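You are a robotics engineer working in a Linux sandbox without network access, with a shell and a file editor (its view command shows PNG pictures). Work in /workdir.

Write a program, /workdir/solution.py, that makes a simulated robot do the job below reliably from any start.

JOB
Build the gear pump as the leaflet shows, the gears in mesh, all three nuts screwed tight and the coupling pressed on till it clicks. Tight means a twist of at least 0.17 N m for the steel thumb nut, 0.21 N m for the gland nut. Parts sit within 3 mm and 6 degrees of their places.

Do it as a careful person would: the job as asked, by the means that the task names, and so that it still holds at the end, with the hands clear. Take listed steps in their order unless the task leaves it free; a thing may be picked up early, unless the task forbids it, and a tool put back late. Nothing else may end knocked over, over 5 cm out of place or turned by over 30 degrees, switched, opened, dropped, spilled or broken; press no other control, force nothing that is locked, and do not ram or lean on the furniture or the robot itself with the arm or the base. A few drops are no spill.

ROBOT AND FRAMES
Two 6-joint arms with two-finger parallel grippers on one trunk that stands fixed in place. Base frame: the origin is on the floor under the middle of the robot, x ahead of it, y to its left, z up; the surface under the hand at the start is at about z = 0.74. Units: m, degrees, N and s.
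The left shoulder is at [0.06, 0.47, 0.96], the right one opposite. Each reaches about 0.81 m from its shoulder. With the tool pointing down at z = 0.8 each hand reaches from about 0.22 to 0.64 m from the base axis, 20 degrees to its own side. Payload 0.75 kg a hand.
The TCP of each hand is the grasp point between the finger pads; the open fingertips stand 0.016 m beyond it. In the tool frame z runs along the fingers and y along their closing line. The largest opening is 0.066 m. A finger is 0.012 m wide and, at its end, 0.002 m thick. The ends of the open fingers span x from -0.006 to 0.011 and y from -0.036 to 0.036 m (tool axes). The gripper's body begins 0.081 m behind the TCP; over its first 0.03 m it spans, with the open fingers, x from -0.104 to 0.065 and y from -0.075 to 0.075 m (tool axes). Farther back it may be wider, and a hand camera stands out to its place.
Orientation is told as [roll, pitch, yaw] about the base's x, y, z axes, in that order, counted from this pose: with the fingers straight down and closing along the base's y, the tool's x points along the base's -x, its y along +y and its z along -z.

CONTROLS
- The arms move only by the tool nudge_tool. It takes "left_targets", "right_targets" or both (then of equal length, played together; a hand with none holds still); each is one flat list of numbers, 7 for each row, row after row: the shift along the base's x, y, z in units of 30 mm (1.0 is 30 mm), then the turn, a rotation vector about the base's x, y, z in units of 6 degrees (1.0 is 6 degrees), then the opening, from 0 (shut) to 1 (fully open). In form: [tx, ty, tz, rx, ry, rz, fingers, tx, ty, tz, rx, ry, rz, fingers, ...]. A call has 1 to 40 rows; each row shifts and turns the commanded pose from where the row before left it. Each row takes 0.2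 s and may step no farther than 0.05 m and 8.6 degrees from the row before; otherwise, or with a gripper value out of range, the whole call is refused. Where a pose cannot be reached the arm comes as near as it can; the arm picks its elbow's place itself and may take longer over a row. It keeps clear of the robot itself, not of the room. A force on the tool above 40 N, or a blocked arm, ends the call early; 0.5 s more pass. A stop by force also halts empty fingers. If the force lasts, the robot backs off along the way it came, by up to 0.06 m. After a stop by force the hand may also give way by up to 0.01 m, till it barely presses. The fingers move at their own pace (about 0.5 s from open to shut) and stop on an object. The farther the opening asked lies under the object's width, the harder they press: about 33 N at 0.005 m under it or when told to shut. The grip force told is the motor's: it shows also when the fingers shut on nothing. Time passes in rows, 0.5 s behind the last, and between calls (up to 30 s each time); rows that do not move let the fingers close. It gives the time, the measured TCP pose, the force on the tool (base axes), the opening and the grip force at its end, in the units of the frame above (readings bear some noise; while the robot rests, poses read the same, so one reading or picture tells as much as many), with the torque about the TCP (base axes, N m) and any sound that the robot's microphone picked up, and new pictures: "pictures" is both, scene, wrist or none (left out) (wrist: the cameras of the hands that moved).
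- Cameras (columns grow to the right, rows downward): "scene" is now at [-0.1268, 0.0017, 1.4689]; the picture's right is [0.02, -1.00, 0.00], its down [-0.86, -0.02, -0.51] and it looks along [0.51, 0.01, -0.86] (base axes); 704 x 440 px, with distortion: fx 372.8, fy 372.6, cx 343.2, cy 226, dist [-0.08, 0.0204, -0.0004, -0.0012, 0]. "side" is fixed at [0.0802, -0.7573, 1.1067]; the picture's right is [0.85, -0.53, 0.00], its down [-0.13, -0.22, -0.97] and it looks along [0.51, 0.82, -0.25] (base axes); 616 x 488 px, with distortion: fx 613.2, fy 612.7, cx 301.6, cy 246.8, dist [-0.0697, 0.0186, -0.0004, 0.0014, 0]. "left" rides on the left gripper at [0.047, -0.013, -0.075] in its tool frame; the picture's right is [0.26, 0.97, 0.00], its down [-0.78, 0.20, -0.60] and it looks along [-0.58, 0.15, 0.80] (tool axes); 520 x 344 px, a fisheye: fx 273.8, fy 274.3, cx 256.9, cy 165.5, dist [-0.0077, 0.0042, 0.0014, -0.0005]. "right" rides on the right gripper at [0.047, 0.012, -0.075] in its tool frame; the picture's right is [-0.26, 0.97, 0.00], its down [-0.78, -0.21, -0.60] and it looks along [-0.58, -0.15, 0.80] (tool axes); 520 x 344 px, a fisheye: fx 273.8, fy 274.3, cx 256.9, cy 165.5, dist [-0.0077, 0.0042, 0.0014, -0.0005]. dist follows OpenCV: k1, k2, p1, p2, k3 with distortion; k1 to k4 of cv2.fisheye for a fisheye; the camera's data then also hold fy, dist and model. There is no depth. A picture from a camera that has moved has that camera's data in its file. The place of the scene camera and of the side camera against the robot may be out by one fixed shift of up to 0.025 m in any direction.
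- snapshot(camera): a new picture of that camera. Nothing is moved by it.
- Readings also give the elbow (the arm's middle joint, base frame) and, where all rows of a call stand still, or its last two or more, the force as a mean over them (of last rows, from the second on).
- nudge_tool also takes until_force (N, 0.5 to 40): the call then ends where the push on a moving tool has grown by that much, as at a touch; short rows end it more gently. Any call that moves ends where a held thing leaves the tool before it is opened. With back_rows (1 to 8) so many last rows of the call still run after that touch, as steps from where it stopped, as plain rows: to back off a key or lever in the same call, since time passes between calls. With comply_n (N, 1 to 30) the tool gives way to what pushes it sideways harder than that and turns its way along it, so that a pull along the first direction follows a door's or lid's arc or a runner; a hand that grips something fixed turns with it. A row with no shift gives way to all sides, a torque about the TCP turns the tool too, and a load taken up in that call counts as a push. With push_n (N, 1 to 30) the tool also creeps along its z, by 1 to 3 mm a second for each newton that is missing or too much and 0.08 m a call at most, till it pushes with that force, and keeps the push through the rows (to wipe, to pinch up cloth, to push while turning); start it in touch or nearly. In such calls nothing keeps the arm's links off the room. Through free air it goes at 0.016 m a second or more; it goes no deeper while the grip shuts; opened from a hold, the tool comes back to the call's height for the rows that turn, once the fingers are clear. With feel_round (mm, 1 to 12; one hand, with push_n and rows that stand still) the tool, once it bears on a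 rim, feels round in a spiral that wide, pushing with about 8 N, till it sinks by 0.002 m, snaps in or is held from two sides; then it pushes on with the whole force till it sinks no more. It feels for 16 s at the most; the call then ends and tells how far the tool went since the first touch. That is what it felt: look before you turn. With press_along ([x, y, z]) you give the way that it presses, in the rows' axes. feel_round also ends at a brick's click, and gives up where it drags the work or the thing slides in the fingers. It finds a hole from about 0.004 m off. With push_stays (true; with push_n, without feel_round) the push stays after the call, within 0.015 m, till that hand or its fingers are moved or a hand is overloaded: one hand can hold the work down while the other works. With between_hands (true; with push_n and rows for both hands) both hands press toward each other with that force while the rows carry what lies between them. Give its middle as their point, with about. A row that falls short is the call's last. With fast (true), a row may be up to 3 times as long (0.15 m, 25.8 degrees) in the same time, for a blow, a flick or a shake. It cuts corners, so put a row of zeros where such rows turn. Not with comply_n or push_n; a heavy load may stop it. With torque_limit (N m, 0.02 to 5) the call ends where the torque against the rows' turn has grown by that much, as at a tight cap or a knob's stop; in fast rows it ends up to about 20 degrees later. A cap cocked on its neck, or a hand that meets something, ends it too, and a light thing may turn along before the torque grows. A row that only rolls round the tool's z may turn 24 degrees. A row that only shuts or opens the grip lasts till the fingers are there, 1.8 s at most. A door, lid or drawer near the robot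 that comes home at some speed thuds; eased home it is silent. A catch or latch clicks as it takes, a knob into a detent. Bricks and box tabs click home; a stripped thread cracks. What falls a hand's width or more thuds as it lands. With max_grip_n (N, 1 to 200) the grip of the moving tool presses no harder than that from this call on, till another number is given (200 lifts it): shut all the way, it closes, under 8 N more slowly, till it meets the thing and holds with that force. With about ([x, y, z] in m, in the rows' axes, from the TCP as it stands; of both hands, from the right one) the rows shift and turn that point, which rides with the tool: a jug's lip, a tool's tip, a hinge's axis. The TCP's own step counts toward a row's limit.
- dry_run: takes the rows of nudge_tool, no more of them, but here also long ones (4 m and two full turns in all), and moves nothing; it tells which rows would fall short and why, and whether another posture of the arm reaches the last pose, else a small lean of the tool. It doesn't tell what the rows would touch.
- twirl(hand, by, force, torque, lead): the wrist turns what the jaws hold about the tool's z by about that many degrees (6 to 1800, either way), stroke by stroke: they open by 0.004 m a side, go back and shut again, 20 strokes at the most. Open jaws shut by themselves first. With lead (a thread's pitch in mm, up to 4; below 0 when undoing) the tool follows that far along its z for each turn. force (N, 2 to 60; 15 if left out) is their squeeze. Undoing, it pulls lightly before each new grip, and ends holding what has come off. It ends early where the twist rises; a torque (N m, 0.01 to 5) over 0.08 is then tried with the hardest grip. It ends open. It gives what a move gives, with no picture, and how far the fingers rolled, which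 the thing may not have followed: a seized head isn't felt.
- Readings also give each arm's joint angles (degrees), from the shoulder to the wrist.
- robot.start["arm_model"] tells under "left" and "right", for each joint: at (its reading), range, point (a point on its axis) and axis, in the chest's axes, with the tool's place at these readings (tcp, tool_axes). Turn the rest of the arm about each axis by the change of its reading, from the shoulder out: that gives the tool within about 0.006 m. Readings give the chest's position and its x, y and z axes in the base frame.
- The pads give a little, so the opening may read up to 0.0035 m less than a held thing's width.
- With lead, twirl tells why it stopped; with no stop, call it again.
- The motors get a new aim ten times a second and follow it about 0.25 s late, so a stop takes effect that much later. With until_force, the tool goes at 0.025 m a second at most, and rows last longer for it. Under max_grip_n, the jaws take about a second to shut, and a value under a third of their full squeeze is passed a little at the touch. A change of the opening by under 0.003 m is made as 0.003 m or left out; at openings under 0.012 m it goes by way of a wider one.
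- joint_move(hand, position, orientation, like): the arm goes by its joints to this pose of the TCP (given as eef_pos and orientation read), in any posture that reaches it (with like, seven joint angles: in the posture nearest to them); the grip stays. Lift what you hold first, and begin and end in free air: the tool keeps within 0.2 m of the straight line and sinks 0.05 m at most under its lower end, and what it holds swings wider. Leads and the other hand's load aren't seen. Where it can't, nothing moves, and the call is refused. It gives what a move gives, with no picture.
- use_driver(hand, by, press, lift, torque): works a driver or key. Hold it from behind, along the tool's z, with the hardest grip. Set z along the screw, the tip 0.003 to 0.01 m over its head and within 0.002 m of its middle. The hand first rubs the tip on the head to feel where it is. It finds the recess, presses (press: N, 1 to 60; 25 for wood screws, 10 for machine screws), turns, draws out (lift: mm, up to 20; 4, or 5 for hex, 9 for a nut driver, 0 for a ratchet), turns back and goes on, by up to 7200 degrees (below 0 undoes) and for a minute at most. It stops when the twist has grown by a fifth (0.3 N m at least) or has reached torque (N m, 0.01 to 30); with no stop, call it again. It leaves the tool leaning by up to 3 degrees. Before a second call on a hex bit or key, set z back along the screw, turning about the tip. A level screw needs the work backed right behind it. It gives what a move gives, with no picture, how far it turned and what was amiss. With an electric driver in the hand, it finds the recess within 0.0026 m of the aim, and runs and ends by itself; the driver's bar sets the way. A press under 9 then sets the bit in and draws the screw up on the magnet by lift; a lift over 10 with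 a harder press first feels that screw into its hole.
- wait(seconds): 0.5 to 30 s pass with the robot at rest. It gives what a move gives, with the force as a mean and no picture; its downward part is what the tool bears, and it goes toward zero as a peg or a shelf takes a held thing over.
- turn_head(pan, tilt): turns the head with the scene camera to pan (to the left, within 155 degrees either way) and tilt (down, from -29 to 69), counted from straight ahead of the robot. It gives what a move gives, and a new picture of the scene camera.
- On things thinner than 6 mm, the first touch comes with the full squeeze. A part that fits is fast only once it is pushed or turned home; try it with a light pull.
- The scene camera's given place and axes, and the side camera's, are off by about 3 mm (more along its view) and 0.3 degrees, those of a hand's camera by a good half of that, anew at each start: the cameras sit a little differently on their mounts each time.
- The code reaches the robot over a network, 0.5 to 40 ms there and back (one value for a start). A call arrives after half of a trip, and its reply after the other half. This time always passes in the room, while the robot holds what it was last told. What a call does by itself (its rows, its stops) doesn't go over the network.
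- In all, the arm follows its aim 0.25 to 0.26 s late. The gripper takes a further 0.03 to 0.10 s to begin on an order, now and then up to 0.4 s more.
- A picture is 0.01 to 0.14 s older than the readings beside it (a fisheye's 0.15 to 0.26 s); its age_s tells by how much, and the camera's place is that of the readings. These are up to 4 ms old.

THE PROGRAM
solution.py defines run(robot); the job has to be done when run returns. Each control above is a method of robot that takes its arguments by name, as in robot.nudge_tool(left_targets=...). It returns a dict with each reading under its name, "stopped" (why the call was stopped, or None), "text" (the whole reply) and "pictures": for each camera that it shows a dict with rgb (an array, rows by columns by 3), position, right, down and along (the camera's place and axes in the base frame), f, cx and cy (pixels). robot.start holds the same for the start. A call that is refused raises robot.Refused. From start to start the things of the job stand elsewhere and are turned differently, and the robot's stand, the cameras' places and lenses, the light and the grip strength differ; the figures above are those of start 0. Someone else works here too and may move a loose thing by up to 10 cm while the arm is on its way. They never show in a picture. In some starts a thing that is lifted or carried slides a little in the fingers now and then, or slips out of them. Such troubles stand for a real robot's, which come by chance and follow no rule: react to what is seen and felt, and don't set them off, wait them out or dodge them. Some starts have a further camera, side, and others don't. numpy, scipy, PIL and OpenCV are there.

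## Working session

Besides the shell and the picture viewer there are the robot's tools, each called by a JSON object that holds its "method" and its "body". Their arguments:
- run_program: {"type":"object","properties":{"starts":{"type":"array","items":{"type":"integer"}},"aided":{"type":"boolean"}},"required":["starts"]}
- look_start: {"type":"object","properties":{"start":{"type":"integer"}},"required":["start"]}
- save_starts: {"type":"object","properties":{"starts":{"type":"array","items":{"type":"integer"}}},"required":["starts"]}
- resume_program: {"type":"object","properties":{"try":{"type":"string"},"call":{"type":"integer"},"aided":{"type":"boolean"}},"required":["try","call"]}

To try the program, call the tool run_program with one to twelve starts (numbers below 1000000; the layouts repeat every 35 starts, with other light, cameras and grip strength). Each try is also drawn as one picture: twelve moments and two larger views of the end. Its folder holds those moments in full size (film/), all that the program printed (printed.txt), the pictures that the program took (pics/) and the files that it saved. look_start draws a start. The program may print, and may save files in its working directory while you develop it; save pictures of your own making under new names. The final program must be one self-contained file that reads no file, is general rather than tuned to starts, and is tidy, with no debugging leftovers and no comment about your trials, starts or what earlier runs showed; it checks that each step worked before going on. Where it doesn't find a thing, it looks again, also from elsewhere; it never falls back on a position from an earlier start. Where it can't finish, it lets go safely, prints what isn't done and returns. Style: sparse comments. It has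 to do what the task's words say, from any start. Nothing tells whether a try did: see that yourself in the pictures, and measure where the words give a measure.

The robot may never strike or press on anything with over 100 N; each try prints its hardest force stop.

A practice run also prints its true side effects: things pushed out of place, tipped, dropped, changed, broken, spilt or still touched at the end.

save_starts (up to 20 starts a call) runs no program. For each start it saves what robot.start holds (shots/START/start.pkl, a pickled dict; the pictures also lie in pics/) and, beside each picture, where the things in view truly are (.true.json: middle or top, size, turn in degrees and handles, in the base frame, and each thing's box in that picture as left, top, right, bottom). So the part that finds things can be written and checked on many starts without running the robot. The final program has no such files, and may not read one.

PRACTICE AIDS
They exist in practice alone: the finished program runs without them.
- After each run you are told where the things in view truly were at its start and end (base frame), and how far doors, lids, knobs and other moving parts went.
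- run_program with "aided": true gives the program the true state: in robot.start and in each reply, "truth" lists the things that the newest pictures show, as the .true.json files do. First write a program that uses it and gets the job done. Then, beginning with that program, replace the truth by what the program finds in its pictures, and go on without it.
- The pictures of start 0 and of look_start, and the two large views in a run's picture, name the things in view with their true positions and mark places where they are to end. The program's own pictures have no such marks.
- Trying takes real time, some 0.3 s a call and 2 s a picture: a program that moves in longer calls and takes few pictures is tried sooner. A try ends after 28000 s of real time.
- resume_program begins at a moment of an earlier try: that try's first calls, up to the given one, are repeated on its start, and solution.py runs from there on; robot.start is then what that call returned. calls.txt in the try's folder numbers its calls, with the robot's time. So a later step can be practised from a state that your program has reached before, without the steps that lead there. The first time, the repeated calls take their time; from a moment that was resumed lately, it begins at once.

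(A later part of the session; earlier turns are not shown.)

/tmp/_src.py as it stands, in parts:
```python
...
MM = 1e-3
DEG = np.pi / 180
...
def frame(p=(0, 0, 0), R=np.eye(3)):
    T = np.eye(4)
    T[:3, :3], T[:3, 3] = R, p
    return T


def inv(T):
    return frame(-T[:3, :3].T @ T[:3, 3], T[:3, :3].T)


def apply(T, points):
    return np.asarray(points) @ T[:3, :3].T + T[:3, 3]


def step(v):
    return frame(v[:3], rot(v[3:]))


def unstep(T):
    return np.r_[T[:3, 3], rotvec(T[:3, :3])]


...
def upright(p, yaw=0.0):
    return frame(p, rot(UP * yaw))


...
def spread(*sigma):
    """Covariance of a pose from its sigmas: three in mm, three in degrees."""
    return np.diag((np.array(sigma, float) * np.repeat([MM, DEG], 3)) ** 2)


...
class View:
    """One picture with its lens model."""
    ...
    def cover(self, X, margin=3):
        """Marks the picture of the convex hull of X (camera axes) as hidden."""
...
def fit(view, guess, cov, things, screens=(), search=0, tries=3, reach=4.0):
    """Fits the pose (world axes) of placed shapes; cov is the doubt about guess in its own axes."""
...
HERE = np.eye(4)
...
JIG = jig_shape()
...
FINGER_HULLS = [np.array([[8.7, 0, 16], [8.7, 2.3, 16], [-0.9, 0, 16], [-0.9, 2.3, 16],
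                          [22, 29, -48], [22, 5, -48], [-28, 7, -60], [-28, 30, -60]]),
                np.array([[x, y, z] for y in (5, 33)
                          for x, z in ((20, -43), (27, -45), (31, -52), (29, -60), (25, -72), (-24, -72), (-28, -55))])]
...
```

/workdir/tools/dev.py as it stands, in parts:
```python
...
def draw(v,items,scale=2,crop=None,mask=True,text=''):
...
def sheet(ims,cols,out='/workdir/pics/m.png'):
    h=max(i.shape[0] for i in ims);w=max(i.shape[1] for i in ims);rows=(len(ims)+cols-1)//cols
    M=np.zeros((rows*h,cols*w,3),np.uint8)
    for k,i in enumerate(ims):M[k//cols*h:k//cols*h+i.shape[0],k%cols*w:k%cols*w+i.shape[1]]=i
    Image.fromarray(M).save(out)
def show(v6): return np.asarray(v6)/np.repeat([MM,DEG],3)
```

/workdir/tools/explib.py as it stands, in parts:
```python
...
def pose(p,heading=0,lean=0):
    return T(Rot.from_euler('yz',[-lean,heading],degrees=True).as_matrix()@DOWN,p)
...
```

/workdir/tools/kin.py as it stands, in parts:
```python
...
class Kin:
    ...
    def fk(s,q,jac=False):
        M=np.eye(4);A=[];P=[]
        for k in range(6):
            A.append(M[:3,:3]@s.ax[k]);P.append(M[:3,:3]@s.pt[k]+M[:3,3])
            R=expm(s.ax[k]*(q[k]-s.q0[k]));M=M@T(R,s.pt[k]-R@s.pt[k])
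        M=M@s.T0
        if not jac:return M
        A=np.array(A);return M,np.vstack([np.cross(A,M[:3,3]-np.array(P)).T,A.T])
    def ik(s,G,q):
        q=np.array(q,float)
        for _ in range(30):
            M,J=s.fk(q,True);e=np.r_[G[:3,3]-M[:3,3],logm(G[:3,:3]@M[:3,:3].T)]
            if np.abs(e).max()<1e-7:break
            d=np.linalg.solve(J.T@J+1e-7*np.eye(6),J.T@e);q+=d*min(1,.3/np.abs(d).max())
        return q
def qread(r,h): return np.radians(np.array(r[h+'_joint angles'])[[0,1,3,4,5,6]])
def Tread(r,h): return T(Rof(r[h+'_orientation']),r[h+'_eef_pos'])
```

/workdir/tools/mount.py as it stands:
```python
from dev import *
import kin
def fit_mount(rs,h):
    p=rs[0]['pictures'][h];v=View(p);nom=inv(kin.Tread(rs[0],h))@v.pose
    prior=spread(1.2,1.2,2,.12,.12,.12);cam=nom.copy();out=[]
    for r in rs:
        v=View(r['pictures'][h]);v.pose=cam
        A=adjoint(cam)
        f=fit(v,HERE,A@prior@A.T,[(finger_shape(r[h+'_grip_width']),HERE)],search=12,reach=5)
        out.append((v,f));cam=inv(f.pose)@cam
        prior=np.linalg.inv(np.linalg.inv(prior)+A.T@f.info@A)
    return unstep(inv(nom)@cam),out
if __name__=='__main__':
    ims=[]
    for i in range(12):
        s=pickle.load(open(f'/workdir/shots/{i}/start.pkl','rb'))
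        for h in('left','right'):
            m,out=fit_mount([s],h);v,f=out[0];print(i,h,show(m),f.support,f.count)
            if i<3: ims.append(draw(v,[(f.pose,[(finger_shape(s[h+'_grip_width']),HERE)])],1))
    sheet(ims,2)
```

```bash
cd /workdir && cat > tools/err0.py <<'E'
from dev import *
import kin
from mount import fit_mount
def handview(r,h,mount):
    v=View(r['pictures'][h]);v.pose=v.pose@step(mount);v.tool=kin.Tread(r,h);w=r[h+'_grip_width']
    for sy in(-1,1):
        for H in FINGER_HULLS: v.cover(apply(inv(v.pose)@v.tool,H*MM*[1,sy,1]+[0,sy*w/2,0]))
    return v
if __name__=='__main__':
  OUT={}
  J=upright([.57,.03,.74])
  for st in range(4):
    D=pickle.load(open(f'/workdir/runs/007_start{st}/log.pkl','rb'))
    for h in('left','right'):
        E=[e for e in D['log'] if e['tag'] and e['h']==h]
        m,_=fit_mount([D['start']]+[e['r'] for e in E[:3]],h);print(st,h,show(m))
        K=kin.Kin(D['start'],h);rows=[]
        for e in E:
            v=handview(e['r'],h,m)
            f=fit(v,J,spread(12,12,15,4,4,3),[(JIG,HERE)],search=55,tries=8,reach=6)
            f=fit(v,f.pose,spread(12,12,15,4,4,3),[(JIG,HERE)],reach=3)
            q=kin.qread(e['r'],h)
            rows.append(dict(tag=e['tag'],q=q,qc=K.ik(e['C'],q),tool=v.tool,rel=inv(v.tool)@f.pose,info=f.info,sup=f.support,force=e['r'][h+'_wrist_force']))
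            print('  ',e['tag'],show(unstep(inv(J)@f.pose)),round(f.support,2),int(f.count),np.degrees(q).round(0))
        OUT[st,h]=(K,rows)
  pickle.dump(OUT,open('/workdir/tools/err.pkl','wb'))
E
time python3 tools/err0.py
```

```text
0 left [-1.65 -0.4  -1.66  0.06  0.05 -0.05]
   jig [ 2.05 -2.94  0.01  0.26  0.07 -1.96] 0.81 298 [ 31.  32.  83.  29.  38. -50.]
   jig [ 6.96  1.82  1.07  1.14 -0.27 -1.17] 0.76 252 [ 63.  39.  86. -48.  44.  91.]
   jig [ 5.3   0.46 -0.74  1.05  0.42 -1.37] 0.78 255 [ 62.  44.  72. -34.  56.  84.]
   back1 [ 4.27  0.59 -0.35  1.01  0.69 -1.35] 0.77 246 [ 62.  44.  73. -34.  56.  84.]
   back-1 [ 5.25  0.31 -0.39  1.03  0.09 -1.4 ] 0.78 262 [ 62.  45.  73. -34.  55.  83.]
   jig [ 0.6   0.35 -0.34  0.47  0.67 -1.71] 0.86 410 [38. 46. 53.  2. 67. -7.]
   jig [ 6.09  1.09 -1.45  1.28 -0.1  -0.79] 0.77 253 [ 48.  31. 100. -36.  24.  58.]
   jig [-1.01 -1.74 -0.61  0.2   0.89 -1.84] 0.86 365 [40. 47. 50.  0. 84.  4.]
   back1 [-1.1  -1.94 -0.59  0.16  0.97 -1.87] 0.86 358 [40. 47. 50.  1. 84.  4.]
   back-1 [-0.94 -1.74 -0.37  0.21  0.99 -1.79] 0.86 375 [40. 48. 50.  0. 84.  4.]
   jig [ 5.69  1.67 -1.07  1.29  0.18 -0.87] 0.76 309 [ 54.  38.  83. -35.  43.  72.]
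   jig [ 9.14  1.82  1.3   1.39 -0.89 -0.45] 0.75 236 [ 53.  31. 105. -66.  26.  95.]
   jig [ 6.1   3.2  -0.75  1.33  0.29 -0.82] 0.8 315 [ 56.  32.  84. -37.  45.  70.]
   back1 [ 6.29  3.24 -1.06  1.33  0.36 -0.84] 0.79 302 [ 56.  32.  85. -37.  45.  71.]
   back-1 [ 5.94  2.85 -1.01  1.34  0.41 -0.8 ] 0.83 324 [ 56.  34.  84. -37.  45.  70.]
   jig [ 3.76 -1.17 -1.59  0.72  0.89 -1.56] 0.78 276 [ 56.  41.  68. -15.  62.  60.]
   jig [-2.52 -0.72 -0.11  0.06  0.94 -2.01] 0.81 322 [ 33.  47.  49.   4.  79. -30.]
   jig [ 2.93 -2.49 -2.76  0.69  0.46 -1.58] 0.74 284 [41. 30. 95. -2. 31.  5.]
   back1 [ 2.46 -2.18 -2.17  0.97  0.68 -1.39] 0.71 267 [41. 30. 96. -1. 31.  5.]
   back-1 [ 2.63 -2.23 -2.32  0.79  0.6  -1.54] 0.76 288 [41. 31. 96. -2. 30.  5.]
   jig [-1.55 -1.97  0.22  0.08  0.57 -1.98] 0.77 323 [ 29.  38.  70.  12.  63. -48.]
0 right [-0.74  0.58 -0.74  0.07 -0.07 -0.04]
   jig [  7.64 -11.58  -2.86   2.37   2.23  -4.21] 0.82 312 [ 59.  33.  93. -56.  28.  80.]
   jig [ 6.09 -6.4   0.    1.38  1.87 -3.96] 0.84 327 [47. 46. 56. -3. 68. 22.]
   jig [ 9.34 -6.39  0.17  1.67  2.54 -4.08] 0.79 306 [ 42.  33.  86.  10.  35. -18.]
   back1 [10.03 -6.71  0.62  1.66  2.59 -4.17] 0.81 299 [ 42.  34.  86.  10.  35. -18.]
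   back-1 [10.33 -7.5   0.29  1.63  2.58 -4.17] 0.81 295 [ 42.  35.  86.   9.  35. -17.]
   jig [ 7.64 -7.52 -0.2   1.87  2.08 -4.11] 0.87 309 [ 49.  41.  73. -13.  47.  34.]
   jig [ 6.75 -9.36 -2.33  1.86  2.32 -4.29] 0.83 303 [ 53.  34.  84. -20.  39.  40.]
   jig [  5.71 -12.24  -2.77   2.58   1.14  -3.78] 0.86 295 [ 64.  48.  70. -46.  55.  93.]
   back1 [  5.81 -12.47  -2.45   2.47   1.12  -3.92] 0.87 279 [ 64.  48.  70. -45.  55.  93.]
   back-1 [  5.33 -13.19  -2.02   2.48   1.34  -4.11] 0.85 240 [ 64.  50.  70. -46.  55.  93.]
   jig [ 6.82  2.3   5.34  1.95  2.74 -3.48] 0.82 271 [ 33.  39.  67.  21.  49. -40.]
   jig [ 3.98 -5.29 -2.31  2.12  2.57 -3.96] 0.86 355 [ 52.  34.  78. -20.  37.  36.]
   jig [ 8.04 -8.17 -1.12  2.64  2.03 -4.02] 0.82 369 [ 56.  40.  83. -57.  32.  83.]
   back1 [ 8.64 -8.78 -0.72  2.63  1.96 -4.03] 0.8 355 [ 56.  40.  84. -58.  32.  84.]
   back-1 [ 9.26 -9.8  -0.7   2.58  1.85 -4.11] 0.81 356 [ 56.  42.  84. -58.  32.  85.]
   jig [  9.04 -12.25  -2.17   2.08   2.03  -4.43] 0.81 287 [ 55.  37.  91. -45.  25.  67.]
   jig [ 5.04 -8.82 -3.35  1.77  2.33 -4.21] 0.81 290 [ 53.  36.  76. -15.  45.  35.]
   jig [ 5.93 -4.88  0.45  1.25  1.82 -3.79] 0.78 334 [45. 51. 45.  1. 77. -0.]
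   back1 [ 6.03 -4.85  0.54  1.26  1.87 -3.81] 0.78 333 [44. 50. 46.  1. 77. -0.]
   back-1 [ 6.11 -5.46  0.69  1.19  1.92 -3.84] 0.81 349 [45. 53. 45.  1. 77. -1.]
   jig [  7.74 -12.23  -3.08   2.03   2.32  -4.38] 0.81 295 [ 56.  36.  90. -40.  27.  62.]
1 left [ 0.52  0.42 -0.02  0.02  0.07 -0.04]
   jig [-1.86  0.09 -5.7   0.95  2.17 -3.24] 0.93 309 [45. 35. 80. -7. 53. 30.]
   jig [ 6.47 15.47 -6.67  3.57  1.93 -1.07] 0.87 360 [ 59.  38.  81. -50.  48.  89.]
   jig [ 1.5   2.33 -6.01  1.37  2.32 -3.18] 0.87 348 [ 49.  42.  71. -13.  53.  42.]
   back1 [ 1.63  2.02 -6.02  1.33  2.22 -3.12] 0.85 337 [ 49.  42.  72. -13.  53.  42.]
   back-1 [ 1.72  1.72 -5.88  1.36  2.41 -3.16] 0.85 339 [ 49.  44.  71. -13.  53.  42.]
   jig [ 4.59  1.5  -0.85  0.79 -0.14 -3.03] 0.91 355 [ 33.  27.  95.  28.  27. -42.]
   jig [ 3.36  6.37 -6.64  2.24  1.5  -2.17] 0.87 335 [ 46.  34.  89. -20.  36.  41.]
   jig [-2.18  4.55 -6.21  1.53  2.34 -3.4 ] 0.96 414 [ 49.  40.  61. -14.  65.  46.]
   back1 [-2.22  4.01 -6.42  1.48  2.45 -3.42] 0.96 402 [ 49.  40.  62. -15.  65.  46.]
   back-1 [-1.82  3.94 -6.38  1.47  2.57 -3.35] 0.96 403 [ 49.  41.  62. -15.  64.  46.]
   jig [-2.85 -1.75  1.73 -0.67  0.97 -4.39] 0.81 371 [ 32.  42.  58.  12.  68. -44.]
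   jig [-1.38 -1.63 -0.75  0.26  0.86 -3.59] 0.89 368 [ 35.  29.  86.  11.  46. -29.]
   jig [-2.73  2.19 -2.92  0.62  1.94 -3.78] 0.95 420 [41. 42. 60. -3. 64. 11.]
   back1 [-2.97  1.75 -2.93  0.61  2.01 -3.77] 0.96 417 [41. 42. 61. -3. 64. 11.]
   back-1 [-2.55  1.72 -2.75  0.57  2.09 -3.74] 0.96 429 [41. 44. 60. -3. 63. 11.]
   jig [ 1.95  1.05 -3.78  1.11  0.73 -3.04] 0.91 369 [ 40.  25.  94.   5.  35. -10.]
   jig [ 6.01  2.34 -2.2   1.23 -0.21 -2.75] 0.89 350 [ 36.  23. 103.  30.  18. -38.]
   jig [-4.69 -4.44 -4.78  0.07  2.58 -3.97] 0.96 332 [46. 40. 63. -3. 73. 29.]
   back1 [-4.72 -4.61 -4.67 -0.01  2.59 -4.02] 0.96 333 [46. 41. 63. -2. 73. 29.]
   back-1 [-4.31 -4.2  -4.83 -0.04  2.74 -3.9 ] 0.95 344 [46. 42. 63. -3. 72. 28.]
   jig [-4.92 -3.77 -4.09  0.01  2.51 -4.03] 0.95 372 [44. 41. 62. -2. 72. 16.]
1 right [ 0.35 -1.26  0.92  0.16 -0.04  0.08]
   jig [ 5.27 -2.13 -1.19 -0.74  0.46  0.37] 0.87 229 [ 57.  44.  62. -16.  64.  62.]
   jig [ 4.92 -2.91 -1.65 -0.79  0.46  0.41] 0.89 379 [ 50.  37.  75. -15.  43.  33.]
   jig [ 7.19 -2.85 -0.04 -1.   -0.16 -0.08] 0.82 322 [ 58.  42.  80. -40.  34.  67.]
   back1 [ 6.84 -2.52 -0.25 -0.96  0.16 -0.1 ] 0.85 317 [ 58.  42.  81. -40.  34.  67.]
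   back-1 [ 6.53 -2.66 -0.18 -0.97  0.13 -0.11] 0.86 316 [ 58.  44.  80. -40.  34.  67.]
   jig [ 6.43 -3.3  -0.78 -0.82  0.23  0.2 ] 0.81 290 [ 61.  43.  68. -32.  56.  75.]
   jig [ 6.57 -2.71 -0.08 -0.85  0.16  0.12] 0.86 300 [ 59.  40.  83. -40.  36.  71.]
   jig [ 4.43 -1.86 -2.01 -0.86  0.41  0.4 ] 0.83 308 [48. 34. 79. -5. 45. 15.]
   back1 [ 4.24 -2.01 -2.16 -0.81  0.48  0.45] 0.82 302 [48. 34. 80. -5. 45. 15.]
   back-1 [ 4.26 -1.88 -1.84 -0.76  0.54  0.41] 0.82 304 [48. 36. 79. -5. 45. 15.]
   jig [ 4.25 -2.29 -1.38 -0.72  0.16  0.41] 0.9 296 [50. 44. 54. -6. 72. 33.]
   jig [ 4.62 -2.82 -1.32 -0.71  0.22  0.48] 0.88 369 [51. 48. 45. -7. 70. 27.]
   jig [ 4.   -2.34 -2.01 -0.67  0.41  0.53] 0.85 304 [46. 36. 74. -7. 50. 21.]
   back1 [ 4.11 -2.15 -1.84 -0.59  0.41  0.6 ] 0.86 282 [46. 36. 75. -7. 50. 21.]
   back-1 [ 4.1  -2.11 -1.77 -0.68  0.54  0.51] 0.86 271 [46. 38. 74. -7. 50. 21.]
   jig [ 7.16 -2.92 -0.34 -0.89 -0.06  0.09] 0.9 249 [ 60.  37.  87. -45.  40.  83.]
   jig [ 5.37 -2.12 -1.09 -0.73  0.44  0.35] 0.85 279 [ 58.  49.  53. -14.  69.  59.]
   jig [ 4.22 -1.69 -2.25 -0.74  0.39  0.55] 0.81 267 [46. 36. 86. -8. 36. 20.]
   back1 [ 4.23 -1.5  -2.05 -0.75  0.51  0.54] 0.83 277 [46. 35. 86. -8. 35. 19.]
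   back-1 [ 4.2  -2.11 -1.98 -0.86  0.2   0.35] 0.82 274 [46. 37. 86. -9. 36. 20.]
   jig [ 3.87 -2.23 -1.91 -0.69  0.29  0.53] 0.84 320 [46. 38. 68. -2. 58. 10.]
2 left [ 1.73 -0.16  1.12  0.01  0.16  0.18]
   jig [ 4.01 -0.61  0.56 -0.68  1.01  0.53] 0.89 382 [ 38.  36.  70.   7.  52. -15.]
   jig [ 5.02 -1.32  1.63 -0.7   0.99  0.5 ] 0.86 346 [ 32.  33.  79.  19.  45. -38.]
   jig [ 3.99  3.01 -1.08 -0.53  1.12  0.95] 0.79 301 [ 57.  45.  70. -29.  54.  75.]
   back1 [ 3.89  3.07 -1.11 -0.58  0.94  0.83] 0.72 267 [ 57.  45.  72. -30.  53.  76.]
   back-1 [ 3.66  3.25 -1.06 -0.47  1.2   1.01] 0.78 291 [ 57.  47.  70. -30.  53.  76.]
   jig [ 5.3   3.72 -1.56 -0.39  1.01  1.12] 0.81 289 [ 56.  30.  92. -29.  39.  60.]
   jig [ 3.86 -0.72  0.56 -0.74  0.94  0.47] 0.88 404 [ 39.  46.  53.   1.  81. -15.]
   jig [ 4.66 -0.37  0.63 -0.58  0.89  0.62] 0.89 351 [ 36.  30.  83.   6.  51. -16.]
   back1 [ 4.97 -0.39  0.56 -0.56  0.96  0.65] 0.9 358 [ 36.  30.  84.   6.  50. -16.]
   back-1 [ 5.36  0.11  0.93 -0.51  1.01  0.68] 0.9 357 [ 36.  32.  83.   6.  51. -17.]
   jig [ 3.24  0.72 -0.26 -0.49  0.89  0.72] 0.91 405 [44. 33. 74. -6. 52. 15.]
   jig [ 2.91 -0.03  0.89 -0.47  0.87  0.52] 0.9 447 [ 39.  50.  43.   3.  77. -13.]
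   jig [ 5.18 -0.25 -0.61 -0.63  0.93  0.64] 0.87 363 [39. 26. 89.  5. 40. -9.]
   back1 [ 4.99 -0.29 -0.04 -0.55  1.05  0.68] 0.87 360 [40. 26. 91.  5. 40. -9.]
   back-1 [ 5.49 -0.14 -0.41 -0.59  0.94  0.68] 0.87 362 [40. 27. 90.  5. 39. -9.]
   jig [ 5.08 -1.35  1.36 -0.73  0.92  0.49] 0.85 347 [ 32.  34.  79.  20.  44. -41.]
   jig [ 2.66  0.97 -1.03 -0.59  1.06  0.54] 0.9 368 [49. 46. 53. -6. 72. 40.]
   jig [ 5.02 -0.65  0.36 -0.67  0.99  0.6 ] 0.84 377 [ 38.  31.  83.   8.  42. -16.]
   back1 [ 4.97 -0.53  0.29 -0.64  1.01  0.65] 0.84 369 [ 38.  30.  84.   8.  42. -15.]
   back-1 [ 5.32 -0.64  0.27 -0.63  0.98  0.64] 0.84 379 [ 38.  32.  84.   8.  41. -15.]
   jig [ 3.83  1.16 -0.32 -0.51  1.13  0.67] 0.92 370 [46. 39. 71. -4. 60. 21.]
2 right [ 1.4  -0.21 -0.03  0.09  0.08  0.11]
   jig [ 4.62 -0.81  1.16  1.02  1.01 -1.34] 0.81 325 [42. 35. 71.  5. 47. -8.]
   jig [ 4.68 -6.68 -3.07  0.87  1.45 -1.43] 0.84 335 [ 56.  36.  89. -53.  30.  79.]
   jig [ 3.75 -4.68 -3.4   0.91  1.35 -1.34] 0.91 317 [ 58.  37.  78. -32.  48.  68.]
   back1 [ 3.71 -4.87 -3.08  0.93  1.3  -1.32] 0.9 306 [ 58.  37.  79. -32.  48.  68.]
   back-1 [ 3.84 -5.4  -3.33  0.87  1.3  -1.42] 0.9 304 [ 58.  38.  78. -32.  47.  68.]
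   jig [ 3.6  -5.7  -3.73  0.86  1.37 -1.46] 0.91 256 [ 59.  38.  78. -28.  49.  68.]
   jig [ 3.51 -3.69 -2.05  0.98  1.49 -1.29] 0.9 369 [ 53.  51.  56. -14.  55.  40.]
   jig [ 3.06  0.88  1.66  1.09  0.98 -0.87] 0.83 357 [ 42.  51.  38.   5.  73. -12.]
   back1 [ 2.94  0.89  1.76  1.08  1.   -0.92] 0.82 355 [ 42.  50.  40.   5.  73. -12.]
   back-1 [ 3.26  0.66  1.53  1.05  1.   -0.88] 0.85 378 [ 42.  53.  38.   5.  73. -12.]
   jig [ 2.79  0.56  0.99  0.99  1.09 -0.9 ] 0.9 421 [45. 51. 40. -1. 74.  6.]
   jig [ 8.22 -1.13  4.13  1.05  0.97 -1.61] 0.84 294 [ 33.  35.  78.  26.  40. -44.]
   jig [ 4.52 -1.31  0.8   1.05  1.1  -1.29] 0.83 347 [44. 39. 68.  4. 46. -6.]
   back1 [ 4.63 -1.58  1.04  1.03  1.1  -1.31] 0.83 359 [44. 39. 68.  4. 46. -6.]
   back-1 [ 5.05 -1.76  1.07  1.08  1.15 -1.32] 0.86 391 [44. 40. 68.  4. 46. -6.]
   jig [ 6.4  -0.67  3.12  1.02  0.96 -1.44] 0.85 320 [ 36.  43.  63.  16.  50. -32.]
   jig [ 2.8  -5.94 -4.12  0.84  1.54 -1.47] 0.88 281 [ 61.  44.  70. -26.  54.  69.]
   jig [ 7.18 -5.81  0.59  0.94  1.14 -1.75] 0.84 324 [46. 32. 92. -3. 23.  7.]
   back1 [ 7.28 -5.96  0.46  0.9   1.24 -1.81] 0.86 321 [47. 32. 93. -4. 22.  7.]
   back-1 [ 7.5  -6.34  0.65  0.87  1.   -1.82] 0.83 310 [46. 34. 92. -4. 22.  7.]
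   jig [ 3.64 -4.7  -3.24  0.93  1.31 -1.27] 0.85 333 [ 58.  49.  62. -27.  51.  61.]
3 left [1.5  0.79 1.67 0.08 0.09 0.2 ]
   jig [ 3.42  3.04 -1.67 -1.7   0.95  3.21] 0.92 441 [ 53.  41.  68. -25.  53.  58.]
   jig [ 5.74  3.47 -0.65 -1.67  1.21  3.26] 0.92 374 [ 49.  30.  85. -21.  43.  44.]
   jig [ 7.02 -1.77  3.01 -1.21  2.04  2.88] 0.85 301 [ 27.  32.  80.  25.  45. -50.]
   back1 [ 7.47 -1.4   3.06 -1.21  2.06  2.88] 0.81 298 [ 26.  32.  81.  26.  45. -50.]
   back-1 [ 7.84 -1.04  2.98 -1.18  2.03  2.89] 0.81 305 [ 27.  34.  80.  25.  45. -50.]
   jig [ 6.69  0.74  0.67 -1.04  2.    3.07] 0.9 385 [ 32.  30.  86.  23.  41. -44.]
   jig [ 5.94  2.88  0.4  -0.93  0.99  3.34] 0.93 379 [42. 41. 62. -3. 66. 15.]
   jig [ 3.92  2.48 -0.77 -1.41  1.08  3.29] 0.94 446 [ 48.  41.  65. -14.  56.  40.]
   back1 [ 4.3   2.71 -0.53 -1.41  1.09  3.31] 0.94 440 [ 48.  41.  66. -15.  56.  40.]
   back-1 [ 4.76  3.26 -0.45 -1.32  0.96  3.4 ] 0.94 452 [ 48.  43.  65. -15.  56.  40.]
   jig [ 7.26  9.04 -1.23 -1.43  1.26  3.62] 0.81 293 [ 52.  30. 102. -33.  24.  53.]
   jig [ 3.59  4.61 -1.15 -2.17  0.47  3.  ] 0.78 376 [ 58.  48.  70. -45.  50.  84.]
   jig [ 5.76  7.15 -1.27 -1.64  1.2   3.46] 0.8 309 [ 53.  35.  91. -34.  33.  61.]
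   back1 [ 6.29  7.44 -0.86 -1.62  1.08  3.35] 0.79 300 [ 53.  35.  92. -33.  33.  61.]
   back-1 [ 6.04  7.88 -0.93 -1.57  0.96  3.56] 0.83 315 [ 53.  36.  91. -34.  32.  61.]
   jig [ 7.13  0.68  0.03 -1.79  1.6   2.97] 0.88 362 [40. 24. 96. -3. 29.  6.]
   jig [ 7.01  0.24  0.04 -1.42  1.31  3.19] 0.88 381 [37. 33. 75.  4. 53. -9.]
   jig [ 5.7  -0.01  0.04 -1.56  2.06  2.76] 0.86 335 [ 35.  25.  97.  29.  25. -42.]
   back1 [ 6.15  0.43 -0.08 -1.5   2.12  2.8 ] 0.88 355 [ 35.  25.  98.  29.  26. -42.]
   back-1 [ 6.17  0.94  0.14 -1.52  2.08  2.85] 0.88 379 [ 35.  27.  97.  30.  26. -43.]
   jig [ 6.38  5.55 -0.57 -0.66  0.84  3.36] 0.93 398 [43. 39. 67.  0. 68.  4.]
3 right [ 1.55 -0.69 -1.56  0.06 -0.01  0.15]
   jig [-3.5  26.24 16.04  1.78 -2.98  3.36] 0.9 325 [ 56.  44.  70. -28.  46.  60.]
   jig [ 0.5  25.93 17.59  1.68 -3.3   2.98] 0.92 277 [ 55.  36.  75. -24.  50.  55.]
   jig [11.   13.75 11.62  0.65 -4.17  0.96] 0.88 341 [46. 47. 50. -2. 68. 10.]
   back1 [11.02 13.95 12.27  0.67 -4.19  1.02] 0.86 333 [46. 46. 51. -2. 68. 10.]
   back-1 [ 9.24 13.88 11.85  0.64 -4.18  1.1 ] 0.86 341 [46. 48. 51. -2. 68. 10.]
   jig [10.43 10.92  9.85  0.14 -4.06  0.98] 0.84 309 [ 41.  40.  63.   4.  58. -10.]
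   jig [-0.02 19.85 17.03  1.13 -3.63  2.23] 0.85 308 [48. 35. 84. -7. 32. 14.]
   jig [ 0.14 26.65 17.9   1.8  -3.32  2.83] 0.93 220 [ 58.  41.  71. -23.  54.  62.]
   back1 [-0.47 26.89 18.32  1.91 -3.36  2.9 ] 0.92 199 [ 58.  41.  72. -23.  54.  63.]
   back-1 [-1.85 26.91 17.8   1.89 -3.17  2.96] 0.93 208 [ 58.  42.  71. -23.  54.  62.]
   jig [-11.81  31.28  14.95   1.92  -2.08   4.11] 0.86 202 [ 59.  42.  81. -41.  41.  79.]
   jig [10.19 15.25 14.16  0.59 -4.08  1.3 ] 0.81 347 [45. 34. 71. -1. 47.  3.]
   jig [ 7.03 -1.74 -0.08 -2.09 -3.52 -0.04] 0.8 260 [ 32.  30.  94.  52.  25. -69.]
   back1 [ 7.07 -2.08 -0.23 -2.12 -3.45  0.02] 0.82 280 [ 32.  30.  95.  53.  25. -70.]
   back-1 [ 6.05 -1.17 -0.01 -2.12 -3.56  0.14] 0.84 298 [ 32.  32.  94.  51.  25. -69.]
   jig [12.15 15.48 13.48  0.81 -4.14  0.99] 0.88 377 [48. 45. 50. -4. 64. 14.]
   jig [13.73  9.62  6.96  0.01 -4.14  0.11] 0.82 349 [ 39.  50.  43.  10.  68. -24.]
   jig [ 1.54 26.9  17.92  1.91 -3.33  2.64] 0.92 259 [ 60.  44.  64. -22.  59.  63.]
   back1 [ 1.16 26.62 18.17  1.98 -3.34  2.74] 0.92 256 [ 60.  45.  64. -22.  59.  63.]
   back-1 [ 0.02 26.43 17.78  1.94 -3.28  2.76] 0.9 256 [ 60.  46.  63. -22.  59.  63.]
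   jig [13.92  9.83  8.24  0.1  -4.15  0.39] 0.83 340 [ 40.  43.  53.   7.  67. -20.]
real	1m26.180s
user	1m45.666s
sys	0m7.460s
```

```bash
cd /workdir && cat > tools/err1.py <<'E'
from dev import *
import kin
OUT=pickle.load(open('/workdir/tools/err.pkl','rb'))
def grav(K,q):
    # lever arms of a weight at the wrist centre / tool about each joint
    M,J=K.fk(q,True)
    g=M[:3,3]-.11*M[:3,2]
    Jg=J[:3]+np.cross(J[3:].T,g-M[:3,3]).T
    return -Jg[2]
def model(K,row,x,opt):
    q=row['q'];dq=x[:6]*DEG
    if 's' in opt: dq=dq+x[6:12]*DEG*grav(K,q)/np.array([1,.5,.4,.1,.1,.1])
    if 'b' in opt: dq=dq+x[12:18]*DEG*np.tanh((row['qc']-q-np.array([0,-.4,0,0,0,0])*DEG)/(np.array([.1,.5,.25,.15,.15,.15])*DEG))
    if 'k' in opt: dq=dq+x[18:24]*(row['qc']-q)*.1
    E=inv(K.fk(q))@K.fk(q+dq)
    T=row['tool']@E
    if 't' in opt: T=T@step(x[24:30]*np.repeat([MM,DEG],3))
    if 'B' in opt:
        S=frame(K.pt[1]);T=S@step(x[30:36]*np.repeat([MM,DEG],3))@inv(S)@T
    return T
J0=upright([.57,.03,.74])
for opt in ('','s','sb','sk','skt','sktB'):
  print('== opt',opt)
  for (st,h),(K,rows) in OUT.items():
    def errs(x):
        J=upright([.57+x[36]*MM,.03+x[37]*MM,.74+x[38]*MM],x[39]*DEG)
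        return [unstep(inv(J)@model(K,r,x,opt)@r['rel']) for r in rows]
    W=[np.linalg.cholesky(np.linalg.inv(np.linalg.inv(r['info'])+spread(.1,.1,.1,.03,.03,.03))).T for r in rows]
    sig=np.r_[[3]*6,[1]*6,[.3]*6,[2]*6,[1.5,1.5,1.5,.3,.3,.3],[2,2,2,.5,.5,.5],[.1,.1,.1,.02]]
    def f(x): return np.r_[np.concatenate([w@e for w,e in zip(W,errs(x))]),x/sig]
    s=least_squares(f,np.zeros(40),max_nfev=8);x=s.x
    e=np.array([show(e) for e in errs(x)])
    print(st,h[0],'chi',round(np.sqrt((s.fun[:-40]**2).mean()),2),'rms',np.sqrt((e**2).mean(0)),'off',x[:6],*(['sag',x[6:12]] if 's' in opt else []))
    if len(opt)>1: print('         ',*[v for c,a in zip('bktB',(12,18,24,30)) if c in opt for v in (c,x[a:a+6])])
E
time python3 tools/err1.py
```

```text
== opt 
0 l chi 1.91 rms [0.41 0.39 0.41 0.2  0.35 0.34] off [ 0.39 -0.71  1.43 -0.4  -1.3   2.18]
0 r chi 2.1 rms [0.61 0.41 0.41 0.08 0.49 0.13] off [ 0.88 -0.27  0.75 -1.61 -0.61 -2.89]
1 l chi 2.48 rms [0.38 0.36 0.52 0.11 0.61 0.09] off [ 1.31 -0.68  1.23 -2.12 -1.56  5.78]
1 r chi 1.66 rms [0.52 0.34 0.2  0.08 0.45 0.09] off [ 0.45 -0.68  1.14  0.09 -0.87  1.06]
2 l chi 2.02 rms [0.46 0.37 0.43 0.18 0.43 0.2 ] off [ 0.53 -0.59  1.24 -0.75 -0.84 -0.07]
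2 r chi 1.49 rms [0.3  0.27 0.26 0.17 0.29 0.09] off [ 0.92 -0.04  0.12 -1.57  0.16  0.08]
3 l chi 1.73 rms [0.54 0.41 0.37 0.1  0.32 0.13] off [ 0.48 -0.55  1.04 -0.67 -0.61 -2.85]
3 r chi 1.81 rms [0.73 0.52 0.43 0.07 0.16 0.08] off [-1.45  0.47 -0.57  2.77  3.53 -0.7 ]
== opt s
0 l chi 1.63 rms [0.58 0.32 0.39 0.21 0.34 0.36] off [ 0.41 -1.87  2.29 -0.46 -1.39  2.2 ] sag [ 0.    0.94 -0.8   0.2   0.08  0.  ]
0 r chi 1.82 rms [0.85 0.35 0.35 0.11 0.51 0.1 ] off [ 0.91 -1.24  1.3  -1.69 -0.61 -2.8 ] sag [ 0.    0.75 -0.45  0.32 -0.07  0.01]
1 l chi 1.84 rms [0.45 0.42 0.29 0.14 0.5  0.11] off [ 1.38 -2.06  1.82 -2.27 -1.78  5.95] sag [ 0.    1.07 -0.17 -0.33 -0.24  0.04]
1 r chi 1.4 rms [0.61 0.33 0.26 0.15 0.41 0.09] off [ 0.5  -1.76  1.86 -0.09 -0.83  1.16] sag [-0.    0.96 -0.88  0.4   0.04 -0.  ]
2 l chi 1.44 rms [0.62 0.28 0.31 0.16 0.36 0.21] off [ 0.6  -1.8   2.03 -0.9  -0.97  0.08] sag [-0.    0.91 -0.48 -0.01 -0.32  0.01]
2 r chi 1.37 rms [0.39 0.24 0.24 0.22 0.31 0.08] off [ 0.95 -0.44  0.39 -1.62  0.23  0.13] sag [ 0.    0.3  -0.27  0.38 -0.05  0.  ]
3 l chi 1.42 rms [0.59 0.37 0.3  0.11 0.32 0.11] off [ 0.5  -1.21  1.27 -0.72 -0.62 -2.8 ] sag [ 0.    0.54 -0.13  0.24  0.02 -0.01]
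3 r chi 1.46 rms [0.48 0.33 0.29 0.09 0.11 0.08] off [-1.47  1.59 -1.11  2.82  3.73 -0.76] sag [-0.   -0.84  0.34 -0.51 -0.51 -0.  ]
== opt sb
0 l chi 1.56 rms [0.61 0.35 0.37 0.21 0.34 0.36] off [ 0.44 -1.85  2.24 -0.51 -1.38  2.24] sag [-0.    0.9  -0.71  0.4   0.03  0.01]
          b [-0.03 -0.01 -0.01 -0.05  0.01 -0.01]
0 r chi 1.74 rms [0.86 0.33 0.3  0.12 0.52 0.1 ] off [ 0.92 -0.78  0.69 -1.67 -0.57 -2.81] sag [ 0.    0.34  0.33  0.3  -0.14  0.01]
          b [-0.01 -0.02 -0.03  0.02 -0.01  0.  ]
1 l chi 1.71 rms [0.49 0.39 0.38 0.12 0.45 0.12] off [ 1.4  -2.3   2.18 -2.32 -1.8   6.04] sag [-0.    1.25 -0.11 -0.7  -0.24  0.03]
          b [ 0.02  0.    0.29  0.09 -0.11 -0.02]
1 r chi 1.34 rms [0.6  0.32 0.26 0.14 0.4  0.1 ] off [ 0.54 -1.78  1.99 -0.02 -0.86  1.15] sag [-0.    0.99 -1.03  0.11  0.13  0.  ]
          b [-0.03  0.    0.01  0.08  0.04  0.08]
2 l chi 1.34 rms [0.64 0.27 0.28 0.15 0.36 0.21] off [ 0.6  -1.73  1.9  -0.94 -0.93  0.09] sag [ 0.    0.83 -0.35  0.26 -0.43  0.01]
          b [ 0.   -0.01 -0.04 -0.04 -0.01  0.03]
2 r chi 1.33 rms [0.42 0.22 0.24 0.22 0.31 0.08] off [ 1.08 -0.36  0.29 -1.62  0.23  0.01] sag [ 0.    0.23 -0.12  0.37 -0.09  0.  ]
          b [-0.13 -0.01 -0.   -0.    0.    0.13]
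3 l chi 1.39 rms [0.6  0.36 0.31 0.12 0.32 0.11] off [ 0.52 -1.18  1.19 -0.76 -0.6  -2.75] sag [-0.    0.51 -0.15  0.32  0.02 -0.01]
          b [-0.01 -0.01 -0.09 -0.02  0.02 -0.01]
3 r chi 1.26 rms [0.41 0.27 0.26 0.09 0.11 0.1 ] off [-1.48  1.41 -1.12  2.73  3.68 -0.69] sag [-0.   -0.65  0.3  -0.26 -0.21 -0.  ]
          b [ 0.03 -0.   -0.01 -0.05  0.03 -0.07]
== opt sk
0 l chi 1.53 rms [0.59 0.36 0.35 0.21 0.34 0.36] off [ 0.44 -1.81  2.1  -0.48 -1.36  2.2 ] sag [ 0.    0.85 -0.52  0.21  0.04  0.02]
          k [-0.27 -0.07 -0.07  0.37  0.56  0.65]
0 r chi 1.73 rms [0.85 0.33 0.31 0.11 0.52 0.1 ] off [ 0.93 -0.82  0.74 -1.66 -0.57 -2.81] sag [ 0.    0.38  0.24  0.28 -0.14  0.01]
          k [-0.31 -0.18 -0.36  0.19 -0.16  0.07]
1 l chi 1.78 rms [0.46 0.41 0.32 0.13 0.48 0.11] off [ 1.39 -2.13  1.78 -2.28 -1.77  5.99] sag [ 0.    1.12 -0.08 -0.54 -0.28  0.04]
          k [ 0.35 -0.05 -0.02  1.05 -0.57 -0.24]
1 r chi 1.35 rms [0.57 0.35 0.25 0.16 0.38 0.11] off [ 0.53 -1.63  1.84  0.   -0.83  1.23] sag [ 0.    0.84 -0.84 -0.    0.06  0.  ]
          k [0.19 0.04 0.09 1.17 0.47 0.34]
2 l chi 1.37 rms [0.64 0.27 0.29 0.15 0.35 0.21] off [ 0.61 -1.67  1.64 -0.91 -0.96  0.08] sag [-0.    0.77  0.05  0.   -0.49  0.  ]
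          k [ 0.38 -0.14 -0.21  0.36  0.05  0.6 ]
2 r chi 1.32 rms [0.42 0.22 0.21 0.21 0.33 0.08] off [ 0.95 -0.4   0.34 -1.65  0.23  0.12] sag [ 0.    0.26 -0.2   0.49 -0.07  0.  ]
          k [-0.51 -0.1  -0.14 -0.52 -0.19 -0.29]
3 l chi 1.35 rms [0.59 0.36 0.3  0.11 0.32 0.11] off [ 0.52 -1.14  1.25 -0.73 -0.58 -2.77] sag [-0.    0.47 -0.13  0.21 -0.05 -0.01]
          k [-1.15 -0.09 -0.21 -0.41 -0.13 -0.68]
3 r chi 1.28 rms [0.37 0.31 0.25 0.09 0.13 0.08] off [-1.51  1.36 -1.06  2.75  3.69 -0.76] sag [-0.   -0.63  0.24 -0.17 -0.31 -0.  ]
          k [ 0.83 -0.01 -0.06 -0.83  0.06 -0.9 ]
== opt skt
0 l chi 1.11 rms [0.39 0.28 0.31 0.14 0.2  0.25] off [ 0.35 -1.69  1.99 -0.39 -1.26  2.16] sag [-0.    0.81 -0.66  0.08  0.06  0.  ]
          k [ 0.   -0.07 -0.17 -0.04  0.04 -0.  ] t [ 1.66 -0.76  0.32 -0.17 -0.15 -0.02]
0 r chi 1.23 rms [0.39 0.29 0.33 0.07 0.17 0.08] off [ 0.81 -0.65  0.55 -1.65 -0.48 -2.87] sag [ 0.    0.3   0.34  0.39 -0.08  0.  ]
          k [ 0.19 -0.09 -0.29  0.53  0.29  0.06] t [ 1.22  1.47  0.24  0.08 -0.4  -0.03]
1 l chi 1.27 rms [0.39 0.29 0.4  0.11 0.17 0.09] off [ 1.27 -1.99  1.68 -2.19 -1.63  5.74] sag [-0.    0.9  -0.1  -0.15 -0.16  0.01]
          k [ 0.46 -0.05 -0.09  0.32 -0.48 -0.92] t [ 1.9  -0.94  1.7  -0.12 -0.34 -0.06]
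1 r chi 0.84 rms [0.24 0.24 0.18 0.08 0.14 0.1 ] off [ 0.53 -0.9   0.92  0.13 -0.79  1.11] sag [-0.    0.25 -0.12 -0.33  0.14 -0.  ]
          k [ 0.46 -0.03 -0.02 -0.3  -0.02 -1.15] t [ 2.35 -1.45  1.22  0.26 -0.23  0.01]
2 l chi 1.08 rms [0.41 0.3  0.24 0.1  0.21 0.07] off [ 0.53 -1.28  1.48 -0.83 -0.71  0.08] sag [-0.    0.6  -0.25 -0.02 -0.36 -0.  ]
          k [ 0.4  -0.07 -0.14  0.43  0.11 -0.19] t [ 1.11 -1.24 -0.04 -0.25 -0.2  -0.  ]
2 r chi 0.89 rms [0.26 0.21 0.25 0.05 0.1  0.06] off [ 0.86 -0.28  0.17 -1.57  0.34 -0.04] sag [ 0.    0.13 -0.1   0.47 -0.09  0.  ]
          k [ 0.03 -0.07 -0.1  -0.11  0.   -0.27] t [ 1.6   0.63  0.89  0.01 -0.31 -0.  ]
3 l chi 1.02 rms [0.37 0.36 0.31 0.1  0.13 0.09] off [ 0.43 -1.08  1.13 -0.67 -0.45 -2.86] sag [ 0.    0.39 -0.19  0.25  0.05  0.  ]
          k [-0.45 -0.07 -0.2   0.08 -0.01 -0.13] t [ 1.38 -1.26  0.92 -0.19 -0.16  0.03]
3 r chi 1.07 rms [0.37 0.24 0.2  0.08 0.15 0.08] off [-1.47  1.14 -1.02  2.75  3.55 -0.74] sag [-0.   -0.44  0.45  0.23 -0.06 -0.  ]
          k [-0.03 -0.03 -0.13 -0.89 -0.2  -0.87] t [-1.48 -0.04 -0.53  0.02 -0.1  -0.01]
== opt sktB
0 l chi 0.98 rms [0.32 0.23 0.22 0.14 0.18 0.24] off [ 0.02 -0.66  1.36 -0.37 -1.24  2.02] sag [-0.    0.43 -0.41  0.08  0.12 -0.  ]
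          k [-0.08 -0.06 -0.15 -0.12 -0.07  0.03] t [ 0.74 -0.46 -0.28 -0.12  0.03 -0.02] B [-3.49 -0.09 -1.53 -0.22 -0.38 -0.15]
0 r chi 1.0 rms [0.33 0.17 0.25 0.07 0.11 0.08] off [ 0.62  0.19  0.04 -1.62 -0.52 -3.15] sag [-0.   -0.06  0.51  0.23 -0.04  0.  ]
          k [ 0.31 -0.09 -0.32  0.51  0.16  0.26] t [ 0.11  1.13 -0.33 -0.   -0.07 -0.03] B [-4.49  0.35 -3.5   0.26 -0.39 -0.1 ]
1 l chi 0.47 rms [0.15 0.11 0.12 0.06 0.08 0.07] off [ 0.87 -0.62  0.7  -2.2  -1.5   5.42] sag [-0.    0.3  -0.16 -0.12 -0.05 -0.  ]
          k [ 0.07 -0.04 -0.04 -0.73 -0.55 -0.44] t [-0.08 -0.77  0.02 -0.04 -0.03 -0.05] B [-7.19  0.17 -3.51 -0.07 -0.24 -0.02]
1 r chi 0.62 rms [0.2  0.17 0.11 0.06 0.14 0.11] off [ 0.37 -0.09  0.14  0.1  -0.7   0.71] sag [ 0.   -0.06  0.1  -0.26  0.02 -0.  ]
          k [ 0.05 -0.02  0.01 -0.36  0.24 -0.61] t [ 0.76 -0.46 -0.12  0.2  -0.08  0.01] B [-4.6  -0.65 -1.75  0.11 -0.02 -0.19]
2 l chi 0.83 rms [0.26 0.22 0.19 0.07 0.11 0.09] off [ 0.2  -0.38  1.04 -0.76 -0.85 -0.01] sag [-0.    0.24 -0.37 -0.15  0.05  0.01]
          k [ 0.46 -0.07 -0.1  -0.08 -0.05 -0.01] t [ 0.3  -1.06  0.14  0.01 -0.09  0.  ] B [-3.65  0.75  0.41  0.21 -0.36 -0.19]
2 r chi 0.65 rms [0.23 0.12 0.17 0.04 0.11 0.07] off [ 0.52  0.22 -0.27 -1.56  0.28 -0.46] sag [ 0.    0.01 -0.04  0.46  0.23  0.  ]
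          k [-0.07 -0.06 -0.1  -0.35 -0.16 -0.27] t [-0.08 -0.02  0.08  0.06 -0.21 -0.  ] B [-4.9   1.28 -1.5   0.22  0.03 -0.04]
3 l chi 0.76 rms [0.27 0.26 0.24 0.08 0.09 0.08] off [ 0.21 -0.4   0.61 -0.62 -0.4  -3.03] sag [ 0.    0.33 -0.3   0.04  0.31 -0.  ]
          k [-0.19 -0.08 -0.2   0.26 -0.43  0.52] t [ 0.41 -0.95  0.19 -0.11  0.14  0.03] B [-3.95  0.5  -2.89 -0.22 -0.38 -0.03]
3 r chi 0.73 rms [0.22 0.16 0.15 0.05 0.06 0.05] off [-0.99  1.65 -0.42  2.8   3.35 -0.36] sag [ 0.   -0.03  0.04  0.47  0.03 -0.  ]
          k [-0.1  -0.04 -0.16 -0.74 -0.27 -0.72] t [-0.25  0.44  0.09  0.12  0.11 -0.  ] B [ 4.5  -3.02 -1.22  0.82 -1.05 -0.02]
real	1m14.274s
user	1m41.655s
sys	0m0.052s
```

```bash
cd /workdir
cat > /tmp/a.py <<'E'
import sys;sys.path.insert(0,'/workdir/tools')
from err0 import *
D=pickle.load(open('/workdir/runs/005_start0/log.pkl','rb'))
E=[e for e in D['log'] if e['tag'] in('part','rack')]
ims=[]
for i,e in enumerate(E):
    v=View(e['r']['pictures'][e['h']]);print(i,e['h'],e['tag'],e['r'][e['h']+'_eef_pos'],e['r'][e['h']+'_orientation'])
    ims.append(draw(v,[],1,text=str(i)))
sheet(ims[:30],5)
for t in json.load(open('/workdir/shots/0/pics/000_scene.true.json')): print(t)
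E
ls shots/0/pics; python3 /tmp/a.py
```

```text
000_left.json
000_left.png
000_left.true.json
000_right.json
000_right.png
000_right.true.json
000_scene.json
000_scene.png
000_scene.true.json
000_side.json
000_side.png
000_side.true.json
0 left rack [0.5824, 0.2312, 0.8066] [-0.4, -19.7, -24.7]
1 left rack [0.5803, 0.2699, 0.7933] [-1.3, -18.5, -41.0]
2 left rack [0.5808, 0.2999, 0.8119] [-0.5, 0.2, -18.3]
3 left rack [0.5725, 0.3372, 0.8325] [-1.0, -8.1, -14.1]
4 left rack [0.5453, 0.352, 0.8073] [-0.6, -28.6, -13.6]
5 left part [0.4702, 0.1867, 0.7982] [-0.4, 0.2, -34.9]
6 left part [0.4688, 0.1862, 0.7576] [-0.6, -23.4, -34.5]
7 left part [0.3872, 0.2866, 0.7957] [-0.3, 1.1, -29.5]
8 left part [0.3892, 0.2845, 0.7703] [-0.4, -24.9, -29.0]
9 left part [0.4141, 0.0876, 0.798] [-0.6, 0.1, -47.2]
10 left part [0.4124, 0.0906, 0.7574] [-0.4, -23.5, -47.5]
11 right part [0.4878, -0.1794, 0.8336] [1.1, 0.5, 33.8]
12 right part [0.4873, -0.1792, 0.7788] [1.1, -23.5, 34.3]
13 right part [0.4896, -0.1805, 0.7944] [0.4, -25.1, -0.6]
14 right part [0.6529, -0.1948, 0.8314] [1.1, -21.2, 24.9]
15 right part [0.6559, -0.1933, 0.7902] [1.2, -25.0, 24.7]
16 right part [0.6526, -0.1938, 0.7895] [0.7, -25.6, -9.6]
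17 right part [0.3573, -0.2199, 0.8335] [1.3, 0.7, 39.9]
18 right part [0.3593, -0.2174, 0.7931] [1.2, -25.4, 39.9]
19 right part [0.3583, -0.2216, 0.7968] [0.8, -25.3, 4.8]
20 right part [0.3829, -0.0905, 0.8329] [1.2, 0.4, 49.0]
21 right part [0.3826, -0.0906, 0.7781] [1.3, -23.5, 49.5]
22 right part [0.3843, -0.0915, 0.7932] [0.5, -25.0, 14.6]
time_s
things
```

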